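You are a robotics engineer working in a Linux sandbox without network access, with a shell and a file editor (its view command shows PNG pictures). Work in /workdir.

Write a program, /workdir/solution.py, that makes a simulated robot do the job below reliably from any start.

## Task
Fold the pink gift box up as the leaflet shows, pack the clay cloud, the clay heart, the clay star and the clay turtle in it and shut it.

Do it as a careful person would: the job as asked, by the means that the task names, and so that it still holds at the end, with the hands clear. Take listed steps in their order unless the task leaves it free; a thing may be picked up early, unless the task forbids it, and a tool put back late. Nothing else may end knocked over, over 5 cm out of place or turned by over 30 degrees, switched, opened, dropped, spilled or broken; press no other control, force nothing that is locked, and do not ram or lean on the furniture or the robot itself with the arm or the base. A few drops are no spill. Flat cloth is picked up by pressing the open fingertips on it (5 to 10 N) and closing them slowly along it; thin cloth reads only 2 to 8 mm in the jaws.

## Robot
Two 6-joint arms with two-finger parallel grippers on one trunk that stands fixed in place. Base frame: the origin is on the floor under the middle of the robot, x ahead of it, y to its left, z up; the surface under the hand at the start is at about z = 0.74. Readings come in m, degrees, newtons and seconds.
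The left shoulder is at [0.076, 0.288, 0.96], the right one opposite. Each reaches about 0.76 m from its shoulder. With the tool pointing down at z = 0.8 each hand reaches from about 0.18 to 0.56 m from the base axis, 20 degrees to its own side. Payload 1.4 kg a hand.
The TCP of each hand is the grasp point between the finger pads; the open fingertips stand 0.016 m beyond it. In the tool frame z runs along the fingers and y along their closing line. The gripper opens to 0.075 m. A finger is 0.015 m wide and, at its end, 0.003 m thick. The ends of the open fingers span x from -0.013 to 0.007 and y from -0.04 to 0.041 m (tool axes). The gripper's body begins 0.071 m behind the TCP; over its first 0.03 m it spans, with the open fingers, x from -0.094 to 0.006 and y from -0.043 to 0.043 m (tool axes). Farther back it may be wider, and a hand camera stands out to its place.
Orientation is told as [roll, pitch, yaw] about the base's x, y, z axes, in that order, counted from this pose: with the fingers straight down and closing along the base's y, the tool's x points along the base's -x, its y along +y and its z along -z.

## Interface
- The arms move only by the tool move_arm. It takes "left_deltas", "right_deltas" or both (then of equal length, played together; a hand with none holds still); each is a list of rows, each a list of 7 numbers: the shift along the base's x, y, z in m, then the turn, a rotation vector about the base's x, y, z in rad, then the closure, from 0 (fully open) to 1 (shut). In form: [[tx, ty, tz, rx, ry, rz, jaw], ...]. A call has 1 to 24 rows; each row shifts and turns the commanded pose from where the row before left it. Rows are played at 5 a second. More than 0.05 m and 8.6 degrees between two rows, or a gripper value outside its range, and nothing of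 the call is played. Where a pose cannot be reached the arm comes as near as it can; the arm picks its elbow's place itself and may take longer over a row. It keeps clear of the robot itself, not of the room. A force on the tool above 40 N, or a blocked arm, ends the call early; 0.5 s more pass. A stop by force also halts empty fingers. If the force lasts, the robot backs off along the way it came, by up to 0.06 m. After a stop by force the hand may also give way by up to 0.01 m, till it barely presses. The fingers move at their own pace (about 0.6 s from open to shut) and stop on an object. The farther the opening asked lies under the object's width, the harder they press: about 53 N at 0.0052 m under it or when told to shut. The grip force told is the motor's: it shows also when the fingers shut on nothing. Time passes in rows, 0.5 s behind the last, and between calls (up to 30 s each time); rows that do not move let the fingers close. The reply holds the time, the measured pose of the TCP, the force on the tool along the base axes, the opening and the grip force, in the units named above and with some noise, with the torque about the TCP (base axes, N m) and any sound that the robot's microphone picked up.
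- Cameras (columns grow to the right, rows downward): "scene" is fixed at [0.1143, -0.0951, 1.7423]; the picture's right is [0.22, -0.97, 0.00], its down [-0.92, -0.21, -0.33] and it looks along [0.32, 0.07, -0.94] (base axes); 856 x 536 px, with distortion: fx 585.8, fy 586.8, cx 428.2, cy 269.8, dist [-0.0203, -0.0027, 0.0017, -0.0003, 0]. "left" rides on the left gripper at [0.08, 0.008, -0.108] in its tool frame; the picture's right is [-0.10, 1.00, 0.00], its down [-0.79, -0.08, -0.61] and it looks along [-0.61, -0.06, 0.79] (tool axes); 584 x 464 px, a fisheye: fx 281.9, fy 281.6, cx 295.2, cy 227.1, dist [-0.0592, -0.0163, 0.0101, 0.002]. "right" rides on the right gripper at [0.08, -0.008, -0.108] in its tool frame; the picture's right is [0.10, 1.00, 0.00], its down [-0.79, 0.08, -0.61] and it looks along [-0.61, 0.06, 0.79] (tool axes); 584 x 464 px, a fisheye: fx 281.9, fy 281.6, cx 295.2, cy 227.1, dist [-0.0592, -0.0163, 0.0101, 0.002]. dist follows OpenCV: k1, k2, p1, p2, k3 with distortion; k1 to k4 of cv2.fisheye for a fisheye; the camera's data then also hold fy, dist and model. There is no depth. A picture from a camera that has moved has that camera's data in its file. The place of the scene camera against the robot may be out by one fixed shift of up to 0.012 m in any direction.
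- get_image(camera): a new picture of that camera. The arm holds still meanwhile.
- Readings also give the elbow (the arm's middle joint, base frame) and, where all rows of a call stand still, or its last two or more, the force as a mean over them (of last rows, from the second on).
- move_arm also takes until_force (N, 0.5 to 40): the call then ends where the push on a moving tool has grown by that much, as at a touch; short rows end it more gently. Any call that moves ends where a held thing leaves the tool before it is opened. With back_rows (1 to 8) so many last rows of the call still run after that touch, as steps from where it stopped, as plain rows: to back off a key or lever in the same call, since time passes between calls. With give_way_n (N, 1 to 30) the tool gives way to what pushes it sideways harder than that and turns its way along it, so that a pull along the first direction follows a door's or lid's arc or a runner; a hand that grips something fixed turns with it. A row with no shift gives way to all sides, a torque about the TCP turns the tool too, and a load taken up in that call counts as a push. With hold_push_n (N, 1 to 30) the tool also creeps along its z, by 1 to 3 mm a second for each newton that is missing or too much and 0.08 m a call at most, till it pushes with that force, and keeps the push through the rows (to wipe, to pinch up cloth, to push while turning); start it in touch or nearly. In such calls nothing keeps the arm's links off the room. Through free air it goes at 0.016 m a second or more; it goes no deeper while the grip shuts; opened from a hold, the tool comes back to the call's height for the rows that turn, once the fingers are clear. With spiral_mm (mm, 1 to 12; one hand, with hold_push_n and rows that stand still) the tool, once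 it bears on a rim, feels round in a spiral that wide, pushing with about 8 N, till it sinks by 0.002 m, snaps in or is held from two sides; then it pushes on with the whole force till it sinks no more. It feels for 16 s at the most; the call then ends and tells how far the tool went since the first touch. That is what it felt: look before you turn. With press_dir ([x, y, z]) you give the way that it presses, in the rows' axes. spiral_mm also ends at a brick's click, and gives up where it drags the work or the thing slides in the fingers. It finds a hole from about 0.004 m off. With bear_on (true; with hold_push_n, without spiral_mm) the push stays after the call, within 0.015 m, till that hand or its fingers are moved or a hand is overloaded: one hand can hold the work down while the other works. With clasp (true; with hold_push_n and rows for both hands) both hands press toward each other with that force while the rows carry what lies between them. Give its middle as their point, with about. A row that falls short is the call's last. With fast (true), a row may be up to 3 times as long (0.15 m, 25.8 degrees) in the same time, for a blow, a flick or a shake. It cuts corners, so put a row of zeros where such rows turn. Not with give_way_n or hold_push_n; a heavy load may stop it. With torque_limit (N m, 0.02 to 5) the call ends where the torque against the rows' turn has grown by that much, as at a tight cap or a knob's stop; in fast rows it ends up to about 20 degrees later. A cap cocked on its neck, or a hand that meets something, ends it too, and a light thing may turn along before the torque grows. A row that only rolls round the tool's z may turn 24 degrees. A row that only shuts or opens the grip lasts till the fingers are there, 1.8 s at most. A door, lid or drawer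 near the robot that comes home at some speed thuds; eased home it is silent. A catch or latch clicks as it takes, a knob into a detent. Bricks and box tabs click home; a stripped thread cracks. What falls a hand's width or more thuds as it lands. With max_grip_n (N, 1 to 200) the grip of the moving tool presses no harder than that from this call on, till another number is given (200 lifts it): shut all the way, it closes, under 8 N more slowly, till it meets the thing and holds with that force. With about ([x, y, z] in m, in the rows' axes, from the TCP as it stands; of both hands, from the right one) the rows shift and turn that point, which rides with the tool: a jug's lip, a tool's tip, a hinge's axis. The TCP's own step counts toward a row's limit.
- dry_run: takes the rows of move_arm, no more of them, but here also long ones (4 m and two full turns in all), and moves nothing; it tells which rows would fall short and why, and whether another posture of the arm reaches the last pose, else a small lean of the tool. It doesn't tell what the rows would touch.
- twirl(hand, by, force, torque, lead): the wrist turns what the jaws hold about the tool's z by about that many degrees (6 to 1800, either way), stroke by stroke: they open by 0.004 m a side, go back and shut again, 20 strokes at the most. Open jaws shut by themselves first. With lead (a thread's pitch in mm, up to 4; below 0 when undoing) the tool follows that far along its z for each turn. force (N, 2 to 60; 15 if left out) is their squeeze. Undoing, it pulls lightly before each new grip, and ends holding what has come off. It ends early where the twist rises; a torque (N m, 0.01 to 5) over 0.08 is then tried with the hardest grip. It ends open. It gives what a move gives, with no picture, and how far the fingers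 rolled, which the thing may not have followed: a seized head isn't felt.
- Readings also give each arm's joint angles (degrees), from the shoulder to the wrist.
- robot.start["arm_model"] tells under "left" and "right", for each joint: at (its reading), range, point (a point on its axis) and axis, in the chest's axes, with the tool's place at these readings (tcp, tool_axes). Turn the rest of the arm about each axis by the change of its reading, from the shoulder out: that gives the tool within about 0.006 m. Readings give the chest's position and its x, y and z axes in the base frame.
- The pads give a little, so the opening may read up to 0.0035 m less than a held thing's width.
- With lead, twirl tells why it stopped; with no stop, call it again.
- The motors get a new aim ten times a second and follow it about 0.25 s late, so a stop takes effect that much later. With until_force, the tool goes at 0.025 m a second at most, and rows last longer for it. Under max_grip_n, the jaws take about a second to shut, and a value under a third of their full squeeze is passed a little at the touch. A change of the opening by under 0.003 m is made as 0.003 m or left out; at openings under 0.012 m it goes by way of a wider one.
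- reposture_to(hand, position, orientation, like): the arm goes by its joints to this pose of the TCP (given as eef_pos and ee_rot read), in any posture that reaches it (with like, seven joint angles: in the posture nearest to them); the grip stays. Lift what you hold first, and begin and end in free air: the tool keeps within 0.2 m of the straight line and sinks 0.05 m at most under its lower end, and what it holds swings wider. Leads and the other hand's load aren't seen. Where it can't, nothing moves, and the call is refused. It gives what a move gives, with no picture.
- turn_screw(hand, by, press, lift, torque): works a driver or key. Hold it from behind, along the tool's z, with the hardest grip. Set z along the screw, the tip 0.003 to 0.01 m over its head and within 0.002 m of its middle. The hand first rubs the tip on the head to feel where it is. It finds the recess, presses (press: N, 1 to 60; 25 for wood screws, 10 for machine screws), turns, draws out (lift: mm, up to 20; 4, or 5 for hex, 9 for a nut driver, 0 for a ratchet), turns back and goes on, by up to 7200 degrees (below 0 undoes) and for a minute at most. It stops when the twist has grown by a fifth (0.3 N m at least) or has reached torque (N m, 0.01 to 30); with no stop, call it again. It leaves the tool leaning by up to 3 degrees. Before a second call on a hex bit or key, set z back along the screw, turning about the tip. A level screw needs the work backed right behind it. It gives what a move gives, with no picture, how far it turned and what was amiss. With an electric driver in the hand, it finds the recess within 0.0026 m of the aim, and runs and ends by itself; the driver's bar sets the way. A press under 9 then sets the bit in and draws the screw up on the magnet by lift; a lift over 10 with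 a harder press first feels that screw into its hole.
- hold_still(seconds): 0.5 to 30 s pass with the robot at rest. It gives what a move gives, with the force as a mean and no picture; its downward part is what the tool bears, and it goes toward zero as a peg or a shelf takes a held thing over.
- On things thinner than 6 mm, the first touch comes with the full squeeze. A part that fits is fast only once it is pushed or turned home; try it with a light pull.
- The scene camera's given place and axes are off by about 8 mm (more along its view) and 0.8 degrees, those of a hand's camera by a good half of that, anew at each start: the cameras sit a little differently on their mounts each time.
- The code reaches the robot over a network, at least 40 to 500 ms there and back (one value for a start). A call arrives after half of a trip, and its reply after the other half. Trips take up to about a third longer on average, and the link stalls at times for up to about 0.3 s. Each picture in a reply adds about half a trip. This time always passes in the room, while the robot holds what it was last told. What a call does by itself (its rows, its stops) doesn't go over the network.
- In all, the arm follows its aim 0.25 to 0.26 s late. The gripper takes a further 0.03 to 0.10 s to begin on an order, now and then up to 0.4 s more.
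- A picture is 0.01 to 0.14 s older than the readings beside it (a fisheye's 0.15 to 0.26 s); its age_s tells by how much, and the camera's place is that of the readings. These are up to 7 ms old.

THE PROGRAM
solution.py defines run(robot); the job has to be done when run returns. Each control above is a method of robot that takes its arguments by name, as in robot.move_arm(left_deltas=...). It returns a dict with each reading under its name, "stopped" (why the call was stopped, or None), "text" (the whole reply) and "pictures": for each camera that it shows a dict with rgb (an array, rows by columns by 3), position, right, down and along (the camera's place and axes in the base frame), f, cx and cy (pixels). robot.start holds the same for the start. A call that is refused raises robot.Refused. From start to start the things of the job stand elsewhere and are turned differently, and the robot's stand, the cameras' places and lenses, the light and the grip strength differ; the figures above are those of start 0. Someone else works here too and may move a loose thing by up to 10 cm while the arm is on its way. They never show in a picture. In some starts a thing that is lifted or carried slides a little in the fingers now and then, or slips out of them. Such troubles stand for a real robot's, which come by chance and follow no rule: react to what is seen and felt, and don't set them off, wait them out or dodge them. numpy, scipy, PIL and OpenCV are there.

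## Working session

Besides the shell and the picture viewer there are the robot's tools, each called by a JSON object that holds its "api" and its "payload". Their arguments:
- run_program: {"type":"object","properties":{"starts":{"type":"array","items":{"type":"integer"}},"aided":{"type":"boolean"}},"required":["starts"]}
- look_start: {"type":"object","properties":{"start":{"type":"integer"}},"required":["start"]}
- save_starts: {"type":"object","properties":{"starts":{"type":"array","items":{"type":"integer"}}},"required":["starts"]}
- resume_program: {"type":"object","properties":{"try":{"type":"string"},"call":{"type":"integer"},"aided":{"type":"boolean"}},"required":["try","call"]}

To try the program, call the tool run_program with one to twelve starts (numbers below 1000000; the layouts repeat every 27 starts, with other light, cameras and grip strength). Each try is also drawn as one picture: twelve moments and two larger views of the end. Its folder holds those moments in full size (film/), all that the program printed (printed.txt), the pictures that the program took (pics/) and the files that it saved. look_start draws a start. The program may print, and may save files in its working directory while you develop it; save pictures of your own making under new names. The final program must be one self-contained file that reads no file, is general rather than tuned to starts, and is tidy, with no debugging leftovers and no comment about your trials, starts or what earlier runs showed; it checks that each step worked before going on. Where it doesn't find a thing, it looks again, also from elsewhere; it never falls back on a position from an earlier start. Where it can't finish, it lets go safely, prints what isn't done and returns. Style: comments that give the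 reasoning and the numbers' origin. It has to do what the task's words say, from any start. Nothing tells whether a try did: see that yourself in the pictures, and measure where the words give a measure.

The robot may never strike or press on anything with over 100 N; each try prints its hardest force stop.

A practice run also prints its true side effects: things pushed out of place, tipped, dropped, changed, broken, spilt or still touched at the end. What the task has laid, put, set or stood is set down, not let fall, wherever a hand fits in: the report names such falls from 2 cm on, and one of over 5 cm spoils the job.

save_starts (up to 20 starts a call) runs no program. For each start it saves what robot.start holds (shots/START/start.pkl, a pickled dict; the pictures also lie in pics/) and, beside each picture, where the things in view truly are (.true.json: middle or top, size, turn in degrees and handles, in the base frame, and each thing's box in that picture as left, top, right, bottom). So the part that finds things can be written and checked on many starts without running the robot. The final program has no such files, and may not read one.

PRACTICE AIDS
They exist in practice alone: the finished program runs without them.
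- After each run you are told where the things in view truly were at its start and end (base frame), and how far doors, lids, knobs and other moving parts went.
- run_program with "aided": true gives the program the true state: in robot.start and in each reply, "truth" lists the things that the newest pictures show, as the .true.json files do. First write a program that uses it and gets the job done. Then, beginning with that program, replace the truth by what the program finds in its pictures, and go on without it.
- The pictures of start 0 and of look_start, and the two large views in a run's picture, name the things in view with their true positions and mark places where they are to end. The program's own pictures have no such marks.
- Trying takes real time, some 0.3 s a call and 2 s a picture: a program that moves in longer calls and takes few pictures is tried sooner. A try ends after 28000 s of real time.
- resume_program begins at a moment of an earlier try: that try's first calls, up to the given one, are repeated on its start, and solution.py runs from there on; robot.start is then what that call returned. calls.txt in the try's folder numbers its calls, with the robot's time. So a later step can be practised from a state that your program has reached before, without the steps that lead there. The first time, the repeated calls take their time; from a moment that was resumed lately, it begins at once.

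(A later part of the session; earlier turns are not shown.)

```bash
cd /workdir && cat src/a_base.py src/b_card.py
```

```text
import time
import cv2
import numpy as np
from scipy.spatial.distance import cdist
from scipy.spatial.transform import Rotation

UP = np.array([0.0, 0.0, 1.0])
TOOL_DOWN = np.diag([-1.0, 1.0, -1.0])  # the tool's axes at roll = pitch = yaw = 0


def turn(rotvec):
    return cv2.Rodrigues(np.asarray(rotvec, float))[0]


def rotvec(matrix):
    return Rotation.from_matrix(matrix).as_rotvec()


def about(axis, degrees):
    return turn(np.eye(3)["xyz".index(axis)] * np.radians(degrees))


def pose(rotation=None, position=(0, 0, 0)):
    out = np.eye(4)
    if rotation is not None:
        out[:3, :3] = rotation
    out[:3, 3] = position
    return out


def inverse(frame):
    return pose(frame[:3, :3].T, -frame[:3, :3].T @ frame[:3, 3])


def apply(frame, points):
    return np.asarray(points, float) @ frame[:3, :3].T + frame[:3, 3]


def hinge(point, axis, radians):
    rotation = turn(np.asarray(axis, float) * radians)
    return pose(rotation, point - rotation @ point)


def between(a, b, share):
    return pose(turn(share * rotvec(b[:3, :3] @ a[:3, :3].T)) @ a[:3, :3],
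                a[:3, 3] + share * (b[:3, 3] - a[:3, 3]))


def gap(a, b):
    """Shift and turn, in the common axes, that lead from pose a to pose b."""
    return np.concatenate([b[:3, 3] - a[:3, 3], rotvec(b[:3, :3] @ a[:3, :3].T)])


def unit(vector):
    vector = np.asarray(vector, float)
    return vector / np.linalg.norm(vector, axis=-1, keepdims=True)


class Chain:
    """One arm: a yaw joint, three pitch joints in one upright plane, a wrist yaw and a roll."""
    REAL = [0, 1, 3, 4, 5, 6]  # the third of the seven readings belongs to no joint

    def __init__(self, model, chest):
        at = np.radians(model["at"])[self.REAL]
        points = np.array(model["point"])[self.REAL] + chest
        self.low, self.high = np.radians(model["range"])[self.REAL].T
        self.foot = points[0] * [1, 1, 0]
        # The axes of the last two joints meet in the wrist's centre.
        axes = unit(np.array(model["axis"])[self.REAL])
        wrist = points[4] + axes[4] * ((points[5] - points[4]) @ axes[4])
        self.wrist = np.array(model["tool_axes"]) @ (wrist - chest - model["tcp"])
        # Places in the arm's plane are complex numbers: outward + i * upward.
        flat = [(p - self.foot) @ (np.cross(axes[1], UP) + 1j * UP) for p in (*points[1:4], wrist)]
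        self.shoulder = flat[0]
        self.links = np.diff(flat) * np.exp(1j * np.cumsum(at[1:4]))

    def forward(self, joints):
        """The tool's pose; shoulder, elbow, wrist joint and wrist centre; the joints' axes."""
        out = np.array([np.cos(joints[0]), np.sin(joints[0]), 0])
        across = np.array([-out[1], out[0], 0])
        pitches = np.exp(-1j * np.cumsum(joints[1:4]))
        flat = self.shoulder + np.append(0, np.cumsum(self.links * pitches))
        points = self.foot + np.outer(flat.real, out) + np.outer(flat.imag, UP)
        fifth = pitches[2].real * out + pitches[2].imag * UP
        straight = pitches[2].real * UP - pitches[2].imag * out
        z = straight * np.sin(joints[4]) + across * np.cos(joints[4])
        side = straight * np.cos(joints[4]) - across * np.sin(joints[4])
        cos, sin = np.cos(joints[5]), np.sin(joints[5])
        rotation = np.array([cos * fifth - sin * side, -sin * fifth - cos * side, z]).T
        tool = pose(rotation, points[3] - rotation @ self.wrist)
        return tool, points, np.array([UP, across, across, across, fifth, z])

    def solve(self, tool):
        """The joints for a pose, and how many degrees they have to spare (below 0: out of reach)."""
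        x, z = tool[:3, 0], tool[:3, 2]
        wrist = apply(tool, self.wrist) - self.foot
        yaw = np.arctan2(wrist[1], wrist[0])
        out = np.array([np.cos(yaw), np.sin(yaw), 0])
        across = np.array([-out[1], out[0], 0])
        pitch = np.pi - np.arctan2(z @ out, -z[2])
        fifth = np.cos(pitch) * out - np.sin(pitch) * UP
        span = wrist @ out + 1j * wrist[2] - self.links[2] * np.exp(-1j * pitch) - self.shoulder
        upper, lower = np.abs(self.links[:2])
        cosine = (abs(span) ** 2 - upper ** 2 - lower ** 2) / (2 * upper * lower)
        bend = np.arccos(np.clip(cosine, -1, 1))
        rise = np.angle(span) + np.angle(upper + lower * np.exp(1j * bend))
        second = np.angle(self.links[0]) - rise
        third = np.angle(self.links[1]) - (rise - bend) - second
        joints = np.array([yaw, second, third, pitch - second - third, np.arccos(np.clip(z @ across, -1, 1)),
                           np.arctan2(np.cross(fifth, x) @ z, fifth @ x)])
        spare = min((joints - self.low).min(), (self.high - joints).min(), 2 * (0.97 - cosine))
        return joints, np.degrees(spare)

    def torques(self, joints, point, force):
        """What the motors must give for a force at a point of the tool."""
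        _, points, axes = self.forward(joints)
        pivots = np.array([self.foot, *points, points[3]])
        return (np.cross(point - pivots, force) * axes).sum(1)


class View:
    """One picture with its lens; frame is the camera's pose as told."""

    def __init__(self, picture):
        self.rgb = picture["rgb"]
        axes = np.array([picture["right"], picture["down"], picture["along"]], float).T
        self.frame = pose(Rotation.from_matrix(axes).as_matrix(), picture["position"])
        self.focal = np.array([picture["f"], picture.get("fy", picture["f"])])
        self.centre = np.array([picture["cx"], picture["cy"]])
        self.fisheye = picture.get("model") == "fisheye"
        self.dist = np.append(picture.get("dist", []), np.zeros(5))[:5]

    def project(self, points):
        """Pixels of points given in the camera's axes."""
        k = self.dist
        xy, z = points[..., :2], points[..., 2]
        if self.fisheye:
            r = np.maximum(np.hypot(xy[..., 0], xy[..., 1]), 1e-9)
            t = np.minimum(np.arctan2(r, z), 1.5)
            s = t * t
            flat = xy * (t * (1 + s * (k[0] + s * (k[1] + s * (k[2] + s * k[3])))) / r)[..., None]
        else:
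            a, b = np.moveaxis(np.clip(xy / np.maximum(z, 1e-3)[..., None], -1.8, 1.8), -1, 0)
            s = a * a + b * b
            radial = 1 + s * (k[0] + s * (k[1] + s * k[4]))
            flat = np.stack([a * radial + 2 * k[2] * a * b + k[3] * (s + 2 * a * a),
                             b * radial + k[2] * (s + 2 * b * b) + 2 * k[3] * a * b], -1)
        return flat * self.focal + self.centre

    def rays(self, pixels):
        """Unit rays, in the camera's axes, through these pixels."""
        flat = ((np.asarray(pixels, float) - self.centre) / self.focal).reshape(-1, 1, 2)
        if self.fisheye:
            flat = cv2.fisheye.undistortPoints(flat, np.eye(3), self.dist[:4])
        else:
            flat = cv2.undistortPoints(flat, np.eye(3), self.dist)
        return unit(np.column_stack([flat[:, 0], np.ones(len(flat))]))


# ---------------------------------------------------------------------------
# The card. Its own axes: origin on the table under the middle of the box's
# floor, x toward the lid, y to the left, z up. The cut is given in mm, as
# measured on rectified pictures of the flat blank.
# ---------------------------------------------------------------------------
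TABLE = 0.74
CARD = 0.0028  # thickness


def mirrored(half):
    return half + [(x, -y) for x, y in half[::-1]]


def cut():
    """Each panel: parent, a point of its crease, the way it lies from there, outline."""
    panels = {
        "floor": (None, (0, 0), (1, 0), mirrored([(81.5, 76.5), (-81.5, 76.5)])),
        "front": ("floor", (-81.5, 0), (-1, 0), mirrored([(-81.5, 77.7), (-132.5, 77.7)])),
        "rim": ("front", (-132.5, 0), (-1, 0), mirrored([(-132.5, 73.5), (-139.5, 73.5)])),
        "inner": ("rim", (-139.5, 0), (-1, 0), mirrored(
            [(-139.5, 73.5), (-187.8, 70.5), (-187.8, 59), (-190.6, 57.5), (-190.6, 25.5), (-187.8, 24)])),
        "back": ("floor", (81.5, 0), (1, 0), mirrored([(132.5, 77.7), (81.5, 77.7)])),
        "lid": ("back", (132.5, 0), (1, 0), mirrored([(286, 73), (132.5, 73)])),
        "flap": ("lid", (286, 0), (1, 0), mirrored([(329.5, 56), (286, 67)])),
    }
    for name, s in (("left", 1), ("right", -1)):
        def side(outline):
            return [(x, s * y) for x, y in outline][::s]
        panels[name + " side"] = ("floor", (0, s * 76.5), (0, s), side(
            [(79, 76.5), (79, 127.8), (-79, 127.8), (-79, 76.5)]))
        panels[name + " front ear"] = (name + " side", (-78, 0), (-1, 0), side(
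            [(-79, 79), (-79, 126), (-118, 126), (-137.5, 116), (-137.5, 79)]))
        panels[name + " back ear"] = (name + " side", (78, 0), (1, 0), side(
            [(136.5, 80), (136.5, 116), (117, 126), (79, 126), (79, 80)]))
        panels[name + " wing"] = ("lid", (0, s * 71.8), (0, s), side(
            [(278.8, 73), (263.7, 115.2), (187, 115), (172, 109), (158, 100), (145, 88), (139, 73)]))
    return panels


class Panel:
    def __init__(self, name, parent, crease, outward, outline):
        self.name, self.parent = name, parent
        self.crease = np.array([crease[0] / 1000, crease[1] / 1000, CARD / 2])
        self.outward = np.array([*outward, 0.0])
        self.axis = np.cross(self.outward, UP)  # a positive angle folds the panel up
        self.outline = np.array(outline) / 1000  # anticlockwise

    def holds(self, points):
        """Which of these points of the flat blank lie on this panel."""
        x, y = points[..., 0, None], points[..., 1, None]
        (ax, ay), (bx, by) = self.outline.T, np.roll(self.outline, -1, 0).T
        crossed = ((ay > y) != (by > y)) & (x < ax + (y - ay) * (bx - ax) / (by - ay + 1e-12))
        return crossed.sum(-1) % 2 == 1


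PANELS = {name: Panel(name, *data) for name, data in cut().items()}
NAMES = list(PANELS)
FOLDS = NAMES[1:]


def carried_by(name):
    return [name] + carried_by(PANELS[name].parent) if PANELS[name].parent else []


def panel_frames(box, angles):
    """For each panel, the map from the flat blank to where the panel now is."""
    frames = {"floor": box}
    for name in FOLDS:
        panel = PANELS[name]
        frames[name] = frames[panel.parent] @ hinge(panel.crease, panel.axis, np.radians(angles[name]))
    return frames


def cut_edges(spacing=0.004):
    """Points along all cut edges (not creases): panel number, place, outward normal."""
    found = []
    for number, panel in enumerate(PANELS.values()):
        for a, b in zip(panel.outline, np.roll(panel.outline, -1, 0)):
            count = int(np.linalg.norm(b - a) / spacing)
            normal = unit([b[1] - a[1], a[0] - b[0]])
            for share in (np.arange(count) + 0.5) / max(count, 1):
                point = a + share * (b - a)
                if not any(other.holds(point + 0.0008 * normal) for other in PANELS.values()):
                    found.append([number, *point, *normal])
    found = np.array(found)
    return found[:, 0].astype(int), found[:, 1:3], found[:, 3:]


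EDGE_PANEL, EDGE_POINT, EDGE_NORMAL = cut_edges()


class Card:
    """What is known of the card: the floor's pose and every crease's angle in degrees."""

    def __init__(self, frame, angles=None):
        self.frame = frame
        self.angles = dict.fromkeys(FOLDS, 0.0) | (angles or {})

    def frames(self):
        return panel_frames(self.frame, self.angles)

    def with_angles(self, angles):
        return Card(self.frame, self.angles | angles)
```

```bash
cd /workdir && cat src/c_arm.py
```

```text
# ---------------------------------------------------------------------------
# The arms
# ---------------------------------------------------------------------------
OPEN = 0.075
TIP = np.array([0.0, 0.0, 0.016])  # between the fingers' ends, in tool axes
GAINS = np.array([80, 80, 80, 10, 10, 10.0])  # N m per rad by which a joint yields
LAG = np.radians([0.3, 0.55, 0.55, 0.4, 0.42, 0.38])  # how far friction keeps a joint behind


class Trouble(Exception):
    """A step cannot go on as planned."""


def hand_balls(opening):
    """The gripper as balls (x, y, z, radius) in tool axes."""
    balls = []
    for depth in (0.001, 0.012, 0.026, 0.042, 0.06, 0.076):
        # A finger is a pyramid: its back slants by 45 degrees, its outer face by 16.
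        radius = 0.0015 + 0.145 * depth
        for x in np.linspace(0.006 - radius, radius - 0.009 - depth, 2 + int(depth / 0.018)):
            balls += [(x, s * (opening / 2 + radius), TIP[2] - depth, radius) for s in (1, -1)]
    balls += [(x, y, -0.086, 0.016) for x in (-0.08, -0.056, -0.032, -0.008) for y in (-0.028, 0, 0.028)]
    balls += [(-0.044, 0, z, 0.034) for z in (-0.115, -0.14, -0.166)]  # the motor
    balls += [(x, 0, -0.115, 0.01) for x in (0, 0.02, 0.04, 0.06)] + [(0.085, 0, -0.112, 0.022)]  # the camera
    return np.array(balls)


class Aim:
    """A pose of the tool, the force that a point of it is to put on the world there, and the jaws' opening."""

    def __init__(self, tool, force=(0, 0, 0), point=TIP, opening=None):
        self.tool, self.force, self.point = tool, np.array(force, float), np.array(point, float)
        self.opening = opening

    def toward(self, other, share):
        opening = None if other.opening is None else self.opening + share * (other.opening - self.opening)
        return Aim(between(self.tool, other.tool, share), self.force + share * (other.force - self.force),
                   other.point, opening)


class Arm:
    def __init__(self, name, start):
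        self.name = name
        self.side = 1 if name == "left" else -1
        self.chain = Chain(start["arm_model"][name], np.array(start["chest position"]))
        self.offsets = np.zeros(6)  # true joints minus read joints
        self.trim = np.zeros(6)  # what the command needs besides, as learnt from the readings
        self.note(start)
        self.mount = inverse(self.reading) @ View(start["pictures"][name]).frame
        self.wanted_opening = OPEN
        self.restart()

    def note(self, reply):
        angles = Rotation.from_euler("xyz", reply[self.name + "_ee_rot"], degrees=True)
        self.reading = pose(angles.as_matrix() @ TOOL_DOWN, reply[self.name + "_eef_pos"])
        self.joints = self.chain.solve(self.reading)[0]
        self.opening = reply[self.name + "_opening"]

    def restart(self):
        """After a stop the robot counts the next rows from where the tool stands."""
        self.command = self.reading
        self.goal = self.loaded = self.joints
        self.way = np.zeros(6)
        self.force, self.point = np.zeros(3), TIP

    @property
    def tool(self):
        return self.chain.forward(self.joints + self.offsets)[0]

    @property
    def aim(self):
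        return Aim(self.chain.forward(self.goal + self.offsets)[0], self.force, self.point, self.wanted_opening)

    def spare(self, tool):
        return self.chain.solve(tool)[1]

    def command_for(self, aim):
        """The pose to ask for: beyond the aim by what the soft joints yield and their friction takes."""
        joints = self.chain.solve(aim.tool)[0]
        self.goal, self.force, self.point = joints - self.offsets, aim.force, aim.point
        if aim.opening is not None:
            self.wanted_opening = aim.opening
        loaded = self.goal + self.chain.torques(joints, apply(aim.tool, aim.point), aim.force) / GAINS
        self.way = np.clip(self.way + (loaded - self.loaded) / np.radians(0.25), -1, 1)
        self.loaded = loaded
        return self.chain.forward(loaded + self.trim + LAG * self.way)[0]

    def balls(self, joints, hand):
        """The whole arm as balls, at these true joints."""
        tool, (shoulder, elbow, wrist, centre), _ = self.chain.forward(joints)
        links = np.vstack([np.linspace(shoulder, elbow, 5)[2:], np.linspace(elbow, wrist, 6)[1:],
                           (wrist + centre) / 2])
        return np.vstack([np.column_stack([apply(tool, hand[:, :3]), hand[:, 3]]),
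                          np.column_stack([links, np.full(len(links), 0.042)])])


class Room:
    """What one arm has to keep clear of. Distances are to the surfaces, in m."""
    STAND = (0.18, 0.93)  # the plate that the arms stand on ends at this x and lies under this z

    def __init__(self, arm, other, card=None, things=(), opening=None, ignore=()):
        self.arm = arm
        self.hand = hand_balls(arm.wanted_opening if opening is None else opening)
        self.other = other.balls(other.goal + other.offsets, hand_balls(other.wanted_opening))
        self.things = np.array([(*place, 0.025) for place in things]).reshape(-1, 4)
        names = [name for name in NAMES if name not in ignore] if card else []
        frames = card.frames() if card else {}
        self.into = np.array([inverse(frames[name]) for name in names]).reshape(-1, 4, 4)
        self.low = np.array([(*PANELS[name].outline.min(0), 0) for name in names]).reshape(-1, 1, 3)
        self.high = np.array([(*PANELS[name].outline.max(0), CARD) for name in names]).reshape(-1, 1, 3)

    def distances(self, joints):
        balls = self.arm.balls(joints, self.hand)
        places, radii = balls[:, :3], balls[:, 3]

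        def to_balls(others):
            return (cdist(places, others[:, :3]) - radii[:, None] - others[:, 3]).min(initial=1)

        local = places @ self.into[:, :3, :3].transpose(0, 2, 1) + self.into[:, None, :3, 3]
        outside = np.linalg.norm(local - np.clip(local, self.low, self.high), axis=-1)
        low = places[:, 2] - radii < 1.0  # the upper arm rises from the stand and is no matter
        over_stand = np.maximum(places[:, 0] - self.STAND[0], places[:, 2] - self.STAND[1]) - radii
        return {"table": (places[:, 2] - radii).min() - TABLE, "card": (outside - radii).min(initial=1),
                "things": to_balls(self.things), "stand": over_stand[low].min(initial=1),
                "arm": to_balls(self.other) - 0.01}

    def clearance(self, joints):
        return min(self.distances(joints).values())

    def route(self, start, end, margin=0.02):
        """Joint waypoints from start to end; near its ends a route may be as tight as they are."""
        chain = self.arm.chain
        ends = [(joints, self.clearance(joints)) for joints in (start, end)]
        levers = np.array([0.45, 0.45, 0.4, 0.25, 0.2, 0.12])  # m of the hand's way for each rad

        def length(a, b):
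            return np.linalg.norm((a - b) * levers)

        def free(a, b):
            count = int(length(a, b) / 0.012) + 1
            for share in sorted(np.arange(1, count + 1) / count, key=lambda share: abs(share - 0.5)):
                joints = a + share * (b - a)
                need = min(margin, *(tight - 0.002 + 0.15 * length(joints, q) for q, tight in ends))
                if self.clearance(joints) < need:
                    return False
            return True

        def exits(joints):
            """The pose itself, and places straight back from it or above it that can be had freely."""
            tool = chain.forward(joints)[0]
            found = [[joints]]
            for way in (UP, -tool[:3, 2]):
                path = [joints]
                for distance in (0.02, 0.05, 0.09, 0.14):
                    farther, spare = chain.solve(pose(None, way * distance) @ tool)
                    if spare < 3 or not free(path[-1], farther):
                        break
                    path = path + [farther]
                    found.append(path)
            return found

        def total(path):
            return sum(length(a, b) for a, b in zip(path, path[1:]))

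        outs, ins = exits(start), [path[::-1] for path in exits(end)]
        for out, back in sorted(((a, b) for a in outs for b in ins), key=lambda pair: total(pair[0] + pair[1])):
            if free(out[-1], back[0]):
                return out[1:] + back
        chance = np.random.default_rng(0)
        for attempt in range(600):
            out, back = outs[chance.integers(len(outs))], ins[chance.integers(len(ins))]
            via = (out[-1] + back[0]) / 2 + chance.normal(size=6) * (0.03 + attempt / 6000) / levers
            if chain.solve(chain.forward(via)[0])[1] > 5 and (via > chain.low).all() and (via < chain.high).all() \
                    and self.clearance(via) > margin and free(out[-1], via) and free(via, back[0]):
                return out[1:] + [via] + back
        raise Trouble(f"no free way for the {self.arm.name} arm")


class Rig:
    """Both arms, moved by aims in the true base frame."""

    def __init__(self, robot):
        self.robot = robot
        self.left, self.right = self.arms = Arm("left", robot.start), Arm("right", robot.start)

    def other(self, arm):
        return self.right if arm is self.left else self.left

    def move(self, paths, step=0.012, rest=0, **options):
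        """Takes each arm through its aims, in step with the other; step is the way per row in m."""
        paths = {arm: aims if isinstance(aims, list) else [aims] for arm, aims in paths.items()}
        for arm, aims in paths.items():
            if any(arm.spare(aim.tool) < 0 for aim in aims):
                raise Trouble(f"the {arm.name} hand cannot reach that far")
        rows = {arm: [] for arm in paths}
        for number in range(max(map(len, paths.values()))):
            legs = {arm: (arm.aim, aims[min(number, len(aims) - 1)]) for arm, aims in paths.items()}
            count = 1 + int(max(max(np.linalg.norm(gap(a.tool, b.tool) * [1, 1, 1, 0.15, 0.15, 0.15]) / step,
                                    np.linalg.norm(b.force - a.force) / 8) for a, b in legs.values()))
            for share in np.arange(1, count + 1) / count:
                self.add_rows(rows, {arm: arm.command_for(a.toward(b, share)) for arm, (a, b) in legs.items()})
        for _ in range(rest):
            self.add_rows(rows, {arm: arm.command for arm in paths})
        self.play(rows, options)

    @staticmethod
    def add_rows(rows, commands):
        deltas = {arm: gap(arm.command, command) for arm, command in commands.items()}
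        # A row may be 0.05 m and 0.15 rad long.
        count = 1 + int(max(max(np.linalg.norm(d[:3]) / 0.049, np.linalg.norm(d[3:]) / 0.148) for d in deltas.values()))
        for arm, delta in deltas.items():
            rows[arm] += [[*map(float, delta / count), float(1 - arm.wanted_opening / OPEN)]] * count
            arm.command = commands[arm]

    def play(self, rows, options):
        total = len(next(iter(rows.values())))
        size = -(-total // -(-total // 24))
        for first in range(0, total, size):
            try:
                reply = self.robot.move_arm(
                    **{arm.name + "_deltas": rows[arm][first:first + size] for arm in rows}, **options)
                why = reply["stopped"] or next((key for key in reply if "out of reach" in key), None)
            except self.robot.Refused as refusal:
                reply, why = self.robot.hold_still(seconds=0.5), str(refusal)
            for arm in self.arms:
                arm.note(reply)
            if why:
                for arm in rows:
                    arm.restart()
                raise Trouble(why)

    def settle(self, *arms, within=0.001):
        """In free air: brings the fingertips nearer to their aim than friction left them."""
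        for _ in range(3):
            off = [arm for arm in arms if np.linalg.norm(apply(arm.tool, TIP) - apply(arm.aim.tool, TIP)) > within]
            if not off:
                return
            for arm in off:
                miss = np.clip(arm.goal - arm.joints, -0.02, 0.02)
                arm.way = np.where(np.abs(miss) > np.radians(0.15), np.sign(miss), arm.way)
                arm.trim = np.clip(arm.trim + miss, -0.03, 0.03)
            self.move({arm: arm.aim for arm in off}, rest=1)

    def jaws(self, arm, opening, **options):
        arm.wanted_opening = opening
        self.move({arm: arm.aim}, rest=3, **options)

    def travel(self, arm, tool, room):
        """Through free air, by the joints, to a pose."""
        end, spare = arm.chain.solve(tool)
        if spare < 0:
            raise Trouble(f"the {arm.name} hand cannot reach that far")
        path = [arm.goal + arm.offsets]
        for joints in room.route(path[0], end):
            count = 1 + int(np.abs((joints - path[-1]) / [0.08, 0.08, 0.09, 0.11, 0.11, 0.13]).max())
            path += list(np.linspace(path[-1], joints, count + 1)[1:])
        self.move({arm: [Aim(arm.chain.forward(joints)[0]) for joints in path[1:]]}, step=0.045, rest=1)
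```

```bash
cd /workdir && cat dev/x_lab.py dev/x_ops.py
```

```text
import pickle, builtins, os, traceback
from scipy.optimize import least_squares
def print(*a):
    builtins.print(*a,file=open('log.txt','a'))
np.set_printoptions(suppress=True,linewidth=200)
def flatfit(view,C,iters=(40,40,30,30,25,15,8,5,4,4)):
    # C: camera pose in box frame
    rgb=cv2.GaussianBlur(view.rgb.astype('float32'),(0,0),0.7)
    far=np.array([not any(p.holds(q+0.005*n) for p in PANELS.values()) for q,n in zip(EDGE_POINT,EDGE_NORMAL)])
    X=np.column_stack([EDGE_POINT,np.full(len(EDGE_POINT),CARD)]); N=np.column_stack([EDGE_NORMAL,np.zeros(len(X))])
    for w in iters:
        Ci=inverse(C); px=view.project(apply(Ci,X)); T=np.cross(UP,N)
        t=unit(view.project(apply(Ci,X+1e-4*T))-px); n=np.column_stack([t[:,1],-t[:,0]]); o=((view.project(apply(Ci,X+1e-4*N))-px)*n).sum(1); n*=np.sign(o)[:,None]
        s=np.arange(-w-3,w+3.1,0.5); g=(px[:,None]+s[None,:,None]*n[:,None]).astype('float32')
        c=cv2.remap(rgb,g[...,0],g[...,1],cv2.INTER_LINEAR)
        P=c[...,0]-1.1*c[...,1]; d=P[:,:-4]-P[:,4:]; d=d[:,4:-4]
        ok=(c[:,12:,1]>0.9*c[:,:-12,1])&(c[:,:-12,0]>1.3*c[:,:-12,1])&(c[:,12:,0]<1.25*c[:,12:,1])
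        k=np.argmax(d*ok,1); i=np.arange(len(k)); k=np.clip(k,1,d.shape[1]-2)
        a,b,e=d[i,k-1],d[i,k],d[i,k+1]; off=s[k+6]+0.5*np.clip(0.5*(a-e)/(a-2*b+e-1e-6),-1,1)
        good=far&ok[i,k]&(b>8)
        J=np.zeros((len(X),6))
        for j in range(6):
            dd=np.zeros(6); dd[j]=1e-5; C2=pose(turn(dd[3:])@C[:3,:3],C[:3,3]+dd[:3])
            J[:,j]=((view.project(apply(inverse(C2),X))-px)*n).sum(1)/1e-5
        x=np.zeros(6)
        for _ in range(8):
            r=off-J@x; W=good/(1+(r/(w/6))**2)**2
            x=np.linalg.solve(J.T@(W[:,None]*J)+np.diag([1e3]*3+[30]*3),J.T@(W*off))
        C=pose(turn(x[3:])@C[:3,:3],C[:3,3]+x[:3])
    return C,np.where(good,r/np.abs(o)*0.1,np.nan),np.median(np.abs(r[good]))

TRUE={'front wall':'front','wall top':'rim','inner wall':'inner','back wall':'back','lid flap':'flap','left lid wing':'left wing','right lid wing':'right wing'}
class Counted:
    def __init__(s,robot,n=0): s.r=robot; s.n=n; s.start=robot.start; s.Refused=robot.Refused; s.last=None
    def __getattr__(s,k):
        def f(**kw):
            s.n+=1; r=getattr(s.r,k)(**kw)
            if k not in('get_image','dry_run'):
                s.last=r
                ex={a:b for a,b in r.items() if not a.startswith(('left_','right_','chest','left joints','right joints')) and a not in('text','clock','truth','pictures') and b}
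                if ex: print('   !!',s.n,ex)
            return r
        return f
def tool(tip,yaw=0,lean=0,roll=0,at=(0,0)):
    R=about('z',yaw)@about('y',-lean)@about('x',roll)@TOOL_DOWN
    return pose(R,np.array(tip)-R@(TIP+[at[0],at[1],0]))
class Lab(Rig):
    def __init__(s,robot,run=None,name=None):
        s.log=[]
        if run is None:
            Rig.__init__(s,Counted(robot)); s.card=None; s.figs={}; s.truth(robot.start['truth'])
        else:
            d=pickle.load(open('/workdir/runs/%s/%s.pkl'%(run,name),'rb'))
            st=pickle.load(open('/workdir/shots/%s/start.pkl'%run.split('start')[1],'rb'))
            s.robot=Counted(robot,d['n']); s.left,s.right=s.arms=Arm('left',st),Arm('right',st)
            for a in s.arms: a.__dict__.update(d[a.name])
            s.card=Card(*d['card']); s.figs=d['figs']
    def mark(s,name):
        d={a.name:{k:v for k,v in a.__dict__.items() if k!='chain'} for a in s.arms}
        d.update(n=s.robot.n,card=(s.card.frame,s.card.angles),figs=s.figs); pickle.dump(d,open(name+'.pkl','wb')); print('MARK',name,s.robot.n)
    def truth(s,T):
        ch={}
        for t in T:
            n=t['name']
            if n=='pink gift box':
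                F=pose(about('z',t['yaw']+90),[t['centre'][0],t['centre'][1],0.74]); ch['box']=(t['centre'],t['yaw']+90,t['tilt'])
                s.card=Card(F,s.card.angles if s.card else None)
            elif n.startswith('clay'): s.figs[n[5:]]=(np.array(t['centre']),t['yaw'])
        for t in T:
            if 'now' in t:
                n=TRUE.get(t['name'][14:],t['name'][14:])
                if abs(s.card.angles[n]-t['now'])>0.6: ch[n]=t['now']
                s.card.angles[n]=t['now']
        return ch
    def pic(s,*cams,tag=''):
        ch={}
        for c in cams:
            r=s.robot.get_image(camera=c); p=r['pictures'][c]; ch.update(s.truth(r['truth']))
            s.log.append(dict(cam=c,pic=p,truth=r['truth'],card=(s.card.frame,dict(s.card.angles)),tag=tag,n=s.robot.n,arms={a.name:(a.joints,a.offsets,a.mount,a.opening) for a in s.arms}))
        print('  pic',tag,s.robot.n,ch)
        return View(p)
    def save(s): pickle.dump(s.log,open('log.pkl','wb'))
    def room(s,arm,**kw): return Room(arm,s.other(arm),s.card,[p for p,_ in s.figs.values()],**kw)
    def A(s,T,F=(0,0,0),at=(0,0)): return Aim(s.card.frame@T,s.card.frame[:3,:3]@np.array(F,float),TIP+[at[0],at[1],0])
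    def to(s,arm,T,opening=None,settle=True,base=False):
        T=T if base else s.card.frame@T
        if opening is not None: arm.wanted_opening=opening
        s.travel(arm,T,s.room(arm))
        if settle: s.settle(arm)
    def say(s,tag,*arms):
        for a in arms or s.arms:
            B=inverse(s.card.frame); g=gap(a.aim.tool,a.tool)
            d=s.room(a).distances(a.joints+a.offsets)
            print(tag,s.robot.n,a.name[0],'tip',(apply(B@a.tool,TIP)*1000).round(1),'off',((apply(B@a.tool,TIP)-apply(B@a.aim.tool,TIP))*1000).round(1),np.degrees(B[:3,:3]@g[3:]).round(1),'F',s.robot.last[a.name+'_contact_force'],'op',round(a.opening*1000,1),'spare',round(a.spare(a.aim.tool)),{k:round(v*1000) for k,v in d.items() if v<0.02 and k!='table'})
    def park(s,arm): s.to(arm,tool([0.3,0.3*arm.side,0.93],0,0,-20*arm.side),settle=False,base=True)
    def calibrate(s):
        for arm in (s.right,s.left):
            s.park(s.other(arm)); ch=arm.chain; S=[]; sg=-arm.side; M0=arm.mount
            for (u,v,z,yaw,lean,roll) in [(0,-.05,.15,0,0,0),(0,-.1,.09,80,25,0),(0.02,-.1,.07,0,0,40),(0.1,-0.02,.08,20,15,0),(-0.03,-0.04,.08,45,0,0)]:
                s.to(arm,tool([u,v*sg,z],yaw*sg,lean,roll*sg),settle=False); v=s.pic(arm.name); B=s.card.frame
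                S.append((ch.solve(v.frame@inverse(M0))[0],B@flatfit(v,inverse(B)@v.frame)[0]))
            def mount(x):
                M=pose(turn(x[9:12]))@M0; M[:3,3]=M0[:3,3]+x[6:9]; return M
            def f(x):
                r=np.array([gap(ch.forward(q+x[:6])[0],C@inverse(mount(x))) for q,C in S])
                return np.r_[(r/[.001,.001,.001,.004,.004,.004]).ravel(),x/np.r_[[.02]*3,[.05]*3,[.003]*3,[.006]*3]]
            x=least_squares(f,np.zeros(12),loss='soft_l1').x; arm.offsets=x[:6]; arm.mount=mount(x); print(arm.name,'dq',np.degrees(x[:6]).round(2).tolist(),(x[6:9]*1000).round(1))
def lab(run=None,name=None):
    def deco(f):
        def g(robot):
            L=Lab(robot,run,name)
            try: f(L)
            except Exception: print(traceback.format_exc()[-900:]); L.pic('scene','left','right',tag='fail')
            L.save()
        return g
    return deco


def D(a): a=np.radians(a); return np.array([np.cos(a),0,np.sin(a)])
def Nn(a): return D(a+90)
class Crease:
    """x outward, y along, z up; w: base direction in which the slanted side should face"""
    def __init__(s,card,name,w,along=0):
        p=PANELS[name]; s.F=card.frames()[p.parent]@pose(np.column_stack([p.outward,np.cross(UP,p.outward),UP]),p.crease)
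        s.w=np.sign(s.F[:3,1]@np.array(w,float)); s.along=along*s.w
    def aim(s,place,t,lean=0,finger=0,force=(0,0,0),x=0.0,op=None):
        # finger: offset of the working point along the normal of direction t
        L=np.radians(lean); w=np.array([0,s.w,0.])
        z=-D(t)*np.cos(L)+w*np.sin(L); X=-w*np.cos(L)-D(t)*np.sin(L); R=np.column_stack([X,np.cross(z,X),z])
        pt=TIP+[x,finger*(R[:,1]@Nn(t)),0]
        return Aim(s.F@pose(R,np.array(place)+[0,s.along,0]-R@pt),s.F[:3,:3]@np.array(force,float),pt,op)
def hold(L,arm,u=0,v=0.045,roll=30,N=22,yaw=0,lean=0):
    T=lambda z: tool([u,v*arm.side,z],yaw,lean,-roll*arm.side)
    L.to(arm,T(0.02),opening=0); L.move({arm:[L.A(T(0.005)),L.A(T(0.005),(0,0,-N))]},step=0.006); return T
def unhold(L,arm):
    a=arm.aim; L.move({arm:[Aim(a.tool),Aim(pose(None,[0,0,.02])@a.tool)]})
def edge_lift(L,arm,name,R=0.0515,N=8,top=50,op=0.05,w=None,along=0,P=2,t0=80,follow=0.3,out=0.008,watch=False,counter=.3,lean=0):
    C=Crease(L.card,name,L.card.frame[:3,0] if w is None else w,along); o=L.other(arm); h=o.aim
    F=lambda r,z,f=(0,0,0): C.aim((r,0,z-CARD/2),t0,lean,-op/2,f,x=.006*(lean>0))
    L.to(arm,F(R+out,0.012).tool,opening=op,base=True)
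    L.move({arm:[F(R+out,0.003),F(R+out,0,(0,0,-5))]},step=0.005); L.say('seat',arm)
    L.move({arm:[F(R,0,(-6,0,-4)),F(R,0,(-N,0,-2.5))],o:Aim(h.tool,h.force+C.F[:3,0]*N*counter)},step=0.005); L.say('in',arm)
    arc=lambda a,N: C.aim(R*D(a)-Nn(a)*0.001,t0+a*follow,lean,-op/2,-N*D(a)+P*min(1,a/20)*Nn(a),x=.006*(lean>0))
    if watch:
        for a in range(10,top+1,10): L.move({arm:[arc(a-5,N),arc(a,N)]}); L.say('arc %d'%a,arm); L.pic(arm.name)
    else: L.move({arm:[arc(a,N) for a in range(0,top+1,5)]}); L.say('arc',arm); L.pic(arm.name,tag='arc')
    L.move({arm:[arc(top,0),F(R+.008,R*np.sin(np.radians(top))+.004)],o:h}); L.card.angles[name]=top*.4; L.pic(arm.name,tag='lifted')
def under(L,arm,lean=38,op=0.02,deep=0.043,z=0.002):
    name=arm.name+' side'; C=Crease(L.card,name,L.card.frame[:3,0])
    U=lambda p,t,f=(0,0,0): C.aim(p,t,lean,-op/2,f,x=0.006)
    L.to(arm,U((0.066,0,0.012),40).tool,opening=op,base=True)
    L.move({arm:[U((0.06,0,z),40),U((deep,0,z),40,(-1,0,0))]},step=0.005); L.say('under',arm)
def fold_side(L,arm,top=145,lean=38,op=0.02):
    name=arm.name+' side'; C=Crease(L.card,name,L.card.frame[:3,0]); a0=10
    U=lambda p,t,f=(0,0,0): C.aim(p,t,lean,-op/2,f,x=0.006)
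    L.move({arm:[U(r*D(a)-Nn(a)*CARD/2,max(40,a),a/18*Nn(a)) for a,r in ((a0+5,.039),(25,.036),(35,.03),(45,.024),(55,.022)) if a>L.card.angles[name]]},step=0.008); L.say('arc',arm); L.pic(arm.name,tag='arc')
    P=lambda a,dn=0: C.aim(0.022*D(a),a,lean,0,(0,0,-dn),x=0.006)
    arm.wanted_opening=0; L.move({arm:P(55)},step=0.003,rest=2,max_grip_n=30); L.say('pinch',arm)
    o=L.other(arm); unhold(L,o); L.park(o)
    while arm.spare(P(top).tool)<3: top-=1
    L.move({arm:[P(a,3) for a in np.linspace(60,top,16)]},rest=1); L.say('top %d'%top,arm); L.pic(arm.name,'scene',tag='top')
    L.move({arm:[P(a,1) for a in np.linspace(top,83,10)]}); L.jaws(arm,0.03); L.pic(arm.name,tag='rest')
def grab_side(L,arm,name=None,lean=38,along=0,r=0.022,go=True):
    name=name or arm.name+' side'; a=L.card.angles[name]; C=Crease(L.card,name,L.card.frame[:3,0],along)
    P=lambda r: C.aim(r*D(a),a,lean,0,x=0.006)
    if go: L.to(arm,P(0.065).tool,opening=0.03,base=True)
    L.move({arm:P(r)}); L.settle(arm); L.jaws(arm,0,max_grip_n=40); L.say('grab',arm)
def carry(L,arm,F,step=0.012):
    L.move({arm:Aim(F@inverse(L.card.frame)@arm.aim.tool)},step=step,rest=1); L.card=Card(F,L.card.angles)
def letgo(L,arm,op=0.03,back=0.04):
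    L.move({arm:Aim(arm.aim.tool)}); L.jaws(arm,op); L.move({arm:Aim(arm.aim.tool@pose(None,[0,0,-back]))})
def loaded(arm,aim):
    q=arm.chain.solve(aim.tool)[0]; return q,q+arm.chain.torques(q,apply(aim.tool,aim.point),aim.force)/GAINS
def plan_hold(L,arm,work,spots,N,op=0.03,counter=(0,0,0),cards=None):
    o=L.other(arm); hb=hand_balls(op); room=Room(arm,o,L.card,opening=0,ignore=('floor',)); best=[]
    room.other=np.vstack([o.balls(q,hb) for a in work for q in loaded(o,a)])
    for u,v in spots:
        room.into,room.low,room.high=(np.concatenate(x) for x in zip(*[(r.into,r.low,r.high) for r in (Room(arm,o,c,ignore=[n for n in NAMES if abs(c.frames()[n][2,2])>.99]) for c in cards or [L.card])]))
        for tilt,az in [(0,0)]+[(t,z) for t in (12,24,36) for z in range(-120,121,40)]:
            for yaw in range(-150,151,30):
                R=about('z',az)@about('y',-tilt)@about('z',yaw-az)@TOOL_DOWN; T=L.card.frame@pose(R,np.array([u,v,0.004])-R@TIP)
                sp=arm.spare(T)
                if sp<12: continue
                q,ql=loaded(arm,Aim(T,np.array([0,0,-N])+counter)); d=room.distances(q); d2=room.distances(ql)
                sc=min(d['card']/.012,min(d['arm'],d2['arm'])/.03,d['stand']/.02,sp/25,1)-tilt/300+0.05*min(d['card'],.03)/.03+0.05*min(d['arm'],.06)/.06
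                best.append((sc,T,(u,v,tilt,az,yaw),{k:round(x*1000) for k,x in d.items()},round(d2['arm']*1000),round(sp),ql))
    best.sort(key=lambda b:-b[0])
    for b in best[:40]:
        t=allowed(L,{o:[loaded(o,a)[1] for a in work],arm:[b[-1]]*len(work)})
        if t is None: break
        print('  no:',b[2],t)
    print('plan_hold',arm.name,round(b[0],2),b[2:-1]); return b[1]
def allowed(L,qs):
    rows={}
    for a,q in qs.items():
        Ts=[a.command]+[a.chain.forward(x-a.offsets)[0] for x in q]; rows[a.name+'_deltas']=[[*map(float,gap(p,r)),float(1-a.wanted_opening/OPEN)] for p,r in zip(Ts,Ts[1:])]
    t=L.robot.dry_run(**rows)['text']
    return None if 'every row' in t and 'short' not in t else t[:160]
def press(L,arm,T,N):
    L.to(arm,pose(None,[0,0,.015])@T,opening=0,base=True); L.move({arm:[Aim(T),Aim(T,(0,0,-N))]},step=0.006)
def ear_pose(L,name,a,dz=0,lean=0,r=0.034,depth=0.022):
    p=PANELS[name]; F=L.card.frames()[p.parent]; s=np.sign(p.outline[0,1])
    H=F@hinge(p.crease,p.axis,np.radians(a)); z=np.array([0,-s,0.]); X=-p.outward
    R=H[:3,:3]@np.column_stack([X,np.cross(z,X),z])@about('y',-lean)
    return Aim(pose(R,apply(H,p.crease+r*p.outward+[0,s*(0.126-depth+dz),0])-R@(TIP+[.006,0,0])))
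def fold_ear(L,arm,name,top=160,spots=None):
    o=L.other(arm); now=L.card.angles[name]
    sc,lean,a0,top=max((min(8,min(arm.spare(ear_pose(L,name,a,dz,lean).tool) for a,dz in ((a0,0.04),(a0,0),(90,0),(top,0))))-abs(lean)*.1-(a0-now)*.2+(top-160)*.4,lean,a0,top) for lean in (0,10,20,30) for a0 in now+np.arange(0,31,6) for top in range(130,163,4))
    E=lambda a,dz=0: ear_pose(L,name,a,dz,lean,r=0.034+lean*0.0003); print('ear',sc,lean,a0,top)
    S=lambda dz: Aim(pose(None,E(now,dz).tool[:3,3]-E(a0,dz).tool[:3,3])@E(a0,dz).tool)
    L.park(arm); press(L,o,plan_hold(L,o,[S(0.04)]+[E(a) for a in np.linspace(a0,top,6)],spots,10),10)
    L.to(arm,S(0.04).tool,opening=0.04,base=True); L.move({arm:S(0)}); L.pic(arm.name,tag='ear0')
    arm.wanted_opening=0; L.move({arm:E(a0)},step=0.003,rest=3,max_grip_n=25)
    L.move({arm:[E(a) for a in np.linspace(a0,top,15)]},step=0.02,rest=1); L.say('top %d'%top,arm); L.pic(arm.name,tag='top')
    L.move({arm:[E(a) for a in np.linspace(top,88,8)]},step=0.02); L.jaws(arm,0.025); L.move({arm:E(88,0.04)}); L.card.angles[name]=82; L.pic(arm.name,tag='rest'); unhold(L,o)
def servo(L,arm,aim,f,free,cap=8,within=.0015,tries=3,step=.008,gain=.7):
    """f: force carried over; free: projector on the directions to correct"""
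    for k in range(tries):
        try: L.move({arm:Aim(aim.tool,f,aim.point,aim.opening)},step=step)
        except Trouble as t:
            if 'left the tool' not in str(t): raise
        e=free@(apply(aim.tool,aim.point)-apply(arm.tool,aim.point))
        if np.linalg.norm(e)<within or k==tries-1: break
        q=arm.joints+arm.offsets; J=np.array([arm.chain.torques(q,apply(aim.tool,aim.point),d) for d in np.eye(3)])
        f=f+gain*np.linalg.solve(J/GAINS@J.T,e); f=f*min(1,cap/np.linalg.norm(f))
    return f,e
def front_pose(arm,z=.028,lean=38,v=.03): return tool([-.078,v*arm.side,z],-90*arm.side,lean,at=(.006,0))
def grab_front(L,arm,**k):
    T=front_pose(arm,**k); L.to(arm,T@pose(None,[0,0,-.05]),opening=.03); L.move({arm:L.A(T)}); L.settle(arm); L.jaws(arm,0,max_grip_n=50); L.say('front',arm)
def wing_aim(L,arm,b,a,lean=0,r=.02,u=.235,lam=0,name=None,**k):
    card=L.card.with_angles({'back':b,'lid':lam}); C=Crease(card,name or arm.name+' wing',card.frames()['lid'][:3,0],u)
    return C.aim(r*D(a),a,lean,x=.006 if lean>0 else -.009*(lean<0),**k)
def check(L,arm,aims,cards=None,ignore=()):
    out={}
    for i,a in enumerate(aims):
        r=Room(arm,L.other(arm),cards[i] if cards else L.card,ignore=ignore,opening=a.opening or 0); d=r.distances(arm.chain.solve(a.tool)[0]); d['spare']=arm.spare(a.tool)/1000
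        for k,v in d.items(): out[k]=min(out.get(k,1000),round(v*1000))
    print('check',arm.name,out,allowed(L,{arm:[loaded(arm,a)[1] for a in aims][:24]}))
```

```bash
cd /workdir && cat dev/e11.py dev/e9.py dev/e7.py dev/dry.py dev/mk.sh dev/lg.sh dev/lib.py
```

```text
def fold_wing(L,arm,b0,b1,top):
    name=arm.name+' wing'; W=lambda b,a,**k: wing_aim(L,arm,b,a,**k); lam=L.card.angles['lid']
    a0=next(a for a in range(0,40,2) if arm.spare(W(b0,a).tool)>4)
    S=lambda r: Aim(pose(None,W(b0,0,r=r,lam=lam).tool[:3,3]-W(b0,0,r=r,lam=lam).tool[:3,2]*-.016-apply(W(b0,a0,r=r,lam=lam).tool,TIP))@W(b0,a0,r=r,lam=lam).tool)
    L.to(arm,S(.06).tool,opening=.04,base=True); L.move({arm:S(.02)}); L.pic(arm.name,tag='around')
    arm.wanted_opening=0; L.move({arm:W(b0,a0,lam=lam)},step=.003,rest=3,max_grip_n=30); L.say('pinch',arm)
    if b1>b0+10:
        up=[W(b,15) for b in np.linspace(b0,b1,12)]; check(L,arm,up,ignore=NAMES)
        for i in (0,4,8): L.move({arm:up[i:i+4]}); L.say('up',arm); L.pic(arm.name,'scene')
        L.move({arm:[W(b,15) for b in np.linspace(b1,55,6)]}); b0=55
    while arm.spare(W(b0,top).tool)<3: top-=1
    arc=[W(b0,a) for a in np.linspace(15,top,16)]; check(L,arm,arc,ignore=NAMES)
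    L.move({arm:arc},rest=1,step=.02); L.say('top %d'%top,arm); L.pic(arm.name,'scene')
    L.move({arm:[W(b0,a) for a in np.linspace(top,75,8)]},step=.02); L.jaws(arm,.03); L.move({arm:W(b0,75,r=.07)}); L.card.angles[name]=70; L.pic(arm.name,'scene',tag='rest')
@lab('030_start19','front')
def run(L):
    R,Lf=L.right,L.left
    unhold(L,Lf); L.park(Lf)
    L.to(R,tool([-.077,0,.07],0,0),opening=0)
    L.move({R:[L.A(tool([-.077,0,.056])),L.A(tool([-.077,0,.055]),(0,0,-20))]},rest=2); unhold(L,R); L.pic('right'); L.mark('clicked')
    grab_front(L,R); carry(L,R,pose(None,[.36,0,.74])); F=L.card.frame; T=front_pose(R)
    tilt=lambda p: Aim(F@hinge(PANELS['back'].crease,[0,1,0],np.radians(p))@T,(0,0,-1.5))
    top=max(p for p in range(60) if R.spare(tilt(p).tool)>3)
    L.move({R:[tilt(p) for p in np.linspace(0,top,8)]},rest=1); L.say('tilt %d'%top,R); L.pic('scene','right')
    L.move({R:[tilt(p) for p in np.linspace(top,0,8)]+[Aim(F@T,(0,0,-3))]},rest=1); L.pic('scene','right'); L.mark('tilted')
    fold_wing(L,Lf,L.card.angles['back'],90,135); L.mark('lw')
    L.park(Lf); letgo(L,R,back=.05); L.park(R); grab_front(L,Lf); L.move({Lf:Aim(Lf.aim.tool,(0,0,-3))}); L.pic('scene','left')
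    fold_wing(L,R,L.card.angles['back'],0,135); L.mark('rw')
@lab('027_start19','frontlift')
def run(L):
    R,Lf=L.right,L.left
    C=Crease(L.card,'front',L.card.frame[:3,1],-0.03); w=C.F[:3,1]; free=np.eye(3)-np.outer(w,w)
    def S(x,z,t,op=50): return C.aim((x/1000,0,z/1000),t,15,op/2000,x=.006,op=op/1000)
    L.to(R,S(102,40,80).tool,opening=.05,base=True); f=np.zeros(3)
    def go(x,z,t,op=50,**k):
        nonlocal f
        f,e=servo(L,R,S(x,z,t,op),f,free,**k); print('go',round(x),round(z),round(t),round(op),'f',(C.F[:3,:3].T@f).round(1),'e',(C.F[:3,:3].T@e*1000).round(1)); L.pic('right',tag='curl')
    for x,z in ((60,42),(30,45),(15,45),(8,45)): go(x,z,80)
    L.mark('frontup')
    go(6,64,78); b=82
    for th in range(30,181,15):
        b=np.interp(th,[90,165],[82,88]); a=b+th
        p=51*D(b)+7*D(min(a,b+90))+27*D(a)-Nn(a)*1.4+[3*max(0,1-th/90),0,0]
        t=np.interp(th,[30,90,130,180],[78,68,72,90]); wall=1.4+p[2]*np.cos(np.radians(b))
        op=min(50,(wall-p[0])/np.sin(np.radians(t))+np.interp(th,[60,105],[20,0]))
        go(p[0],p[2],t,op)
    L.jaws(R,0,max_grip_n=30); L.say('squeezed',R); L.pic('right','left'); L.mark('squeezed')
    L.move({R:Aim(R.aim.tool)}); L.jaws(R,.03); L.move({R:Aim(pose(None,[0,0,.06])@R.aim.tool)}); L.pic('right','left','scene'); L.mark('front')
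@lab('021_start19','fe')
def run(L):
    R,Lf=L.right,L.left
    for arm in (Lf,R):
        fold_ear(L,arm,arm.name+' back ear',165,[(-0.17,-0.04*arm.side),(-0.03,-0.03*arm.side)])
    L.mark('ears')
    L.park(R); C=Crease(L.card,'front',L.card.frame[:3,1],-0.012)
    work=[C.aim(0.1*D(a),80,22,-0.025,-8*D(a)) for a in (0,30,55)]
    press(L,Lf,plan_hold(L,Lf,work,[(0.02,0.01),(0.04,0.01),(0.03,0.03)],24,0.05),24); L.say('hold',Lf)
    for k in range(3):
        edge_lift(L,R,'front',R=0.106,N=8,top=60,w=L.card.frame[:3,1],P=2.5,watch=True,lean=22,follow=0,along=-0.012)
        if L.card.angles['front']>10: break
    L.pic('left','scene'); L.mark('frontlift')
"""kinematic dry run of solution.py (resumed or not): perfect tracking, no truth"""
import pickle,os,sys,re,builtins
os.makedirs('/tmp/dry',exist_ok=True); os.chdir('/tmp/dry'); open('log.txt','w')
src=open('/workdir/solution.py').read(); G={}; exec(compile(src,'solution.py','exec'),G); globals().update({k:G[k] for k in ('np','pose','turn','Rotation','TOOL_DOWN')})
m=re.search(r"^@lab\('(\w+)','(\w+)'\)",src,re.M); n=int(m[1].split('start')[1]) if m else int(sys.argv[1])
class R:
    class Refused(Exception): pass
    def __init__(s):
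        s.start=pickle.load(open(f'/workdir/shots/{n}/start.pkl','rb')); s.t=0
        import json; s.start['truth']=[t for c in ('scene','left','right') for t in json.load(open(f'/workdir/shots/{n}/pics/000_{c}.true.json'))['things']]
        s.T={h:pose(Rotation.from_euler('xyz',s.start[h+'_ee_rot'],degrees=True).as_matrix()@TOOL_DOWN,s.start[h+'_eef_pos']) for h in ('left','right')}; s.o={h:.075 for h in s.T}
        if m:
            d=pickle.load(open(f'/workdir/runs/{m[1]}/{m[2]}.pkl','rb')); s.T={h:d[h]['command'] for h in s.T}; print('resume',m[1],'call',d['n'])
    def rep(s):
        r={'stopped':None,'clock':s.t}
        for h,T in s.T.items(): r.update({h+'_eef_pos':T[:3,3],h+'_ee_rot':Rotation.from_matrix(T[:3,:3]@TOOL_DOWN).as_euler('xyz',degrees=True),h+'_opening':s.o[h],h+'_contact_force':[0,0,0]})
        return r
    def move_arm(s,**k):
        for h in s.T:
            for r in k.get(h+'_deltas',[]):
                assert np.linalg.norm(r[:3])<=.05 and np.linalg.norm(r[3:6])<=.15 and 0<=r[6]<=1 and len(k[h+'_deltas'])<=24
                s.T[h]=pose(turn(r[3:6])@s.T[h][:3,:3],s.T[h][:3,3]+r[:3]); s.o[h]=.075*(1-r[6])
        s.t+=.5+.2*max(len(k.get(h+'_deltas',[])) for h in s.T); return s.rep()
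    def dry_run(s,**k): return {'text':'every row'}
    def hold_still(s,seconds): return s.rep()
    def get_image(s,camera): return {'pictures':s.start['pictures'],'truth':[]}
import types
if len(sys.argv)>1 and "=" in sys.argv[-1]:
    _p=G["Lab"].pic; AN=eval("dict(%s)"%sys.argv[-1])
    def pic(s,*a,**k):
        s.card.angles.update(AN); return _p(s,*a,**k)
    G["Lab"].pic=pic
G['Rig'].settle=lambda *a,**k:None
r=R(); G['run'](r); t=open('log.txt').read()
print(t if '-v' in sys.argv else '\n'.join(l for l in t.split('\n') if not l.startswith('  pic') and ' tip ' not in l)); print('time',round(r.t))
#!/bin/sh
cd /workdir; cat src/a_base.py src/b_card.py src/c_arm.py dev/x_lab.py "$@" > solution.py; python3 -m py_compile solution.py
#!/bin/sh
cd /workdir; d=$(ls -d runs/* | tail -1); echo $d; cat $d/log.txt
import pickle,sys
for f in ('src/a_base.py','src/b_card.py','src/c_arm.py','dev/x_lab.py','dev/x_ops.py'): exec(open('/workdir/'+f).read())
print=builtins.print
class FakeRobot:
    def __init__(s,n): s.start=pickle.load(open(f'/workdir/shots/{n}/start.pkl','rb'))
rig=Rig(FakeRobot(19))
```

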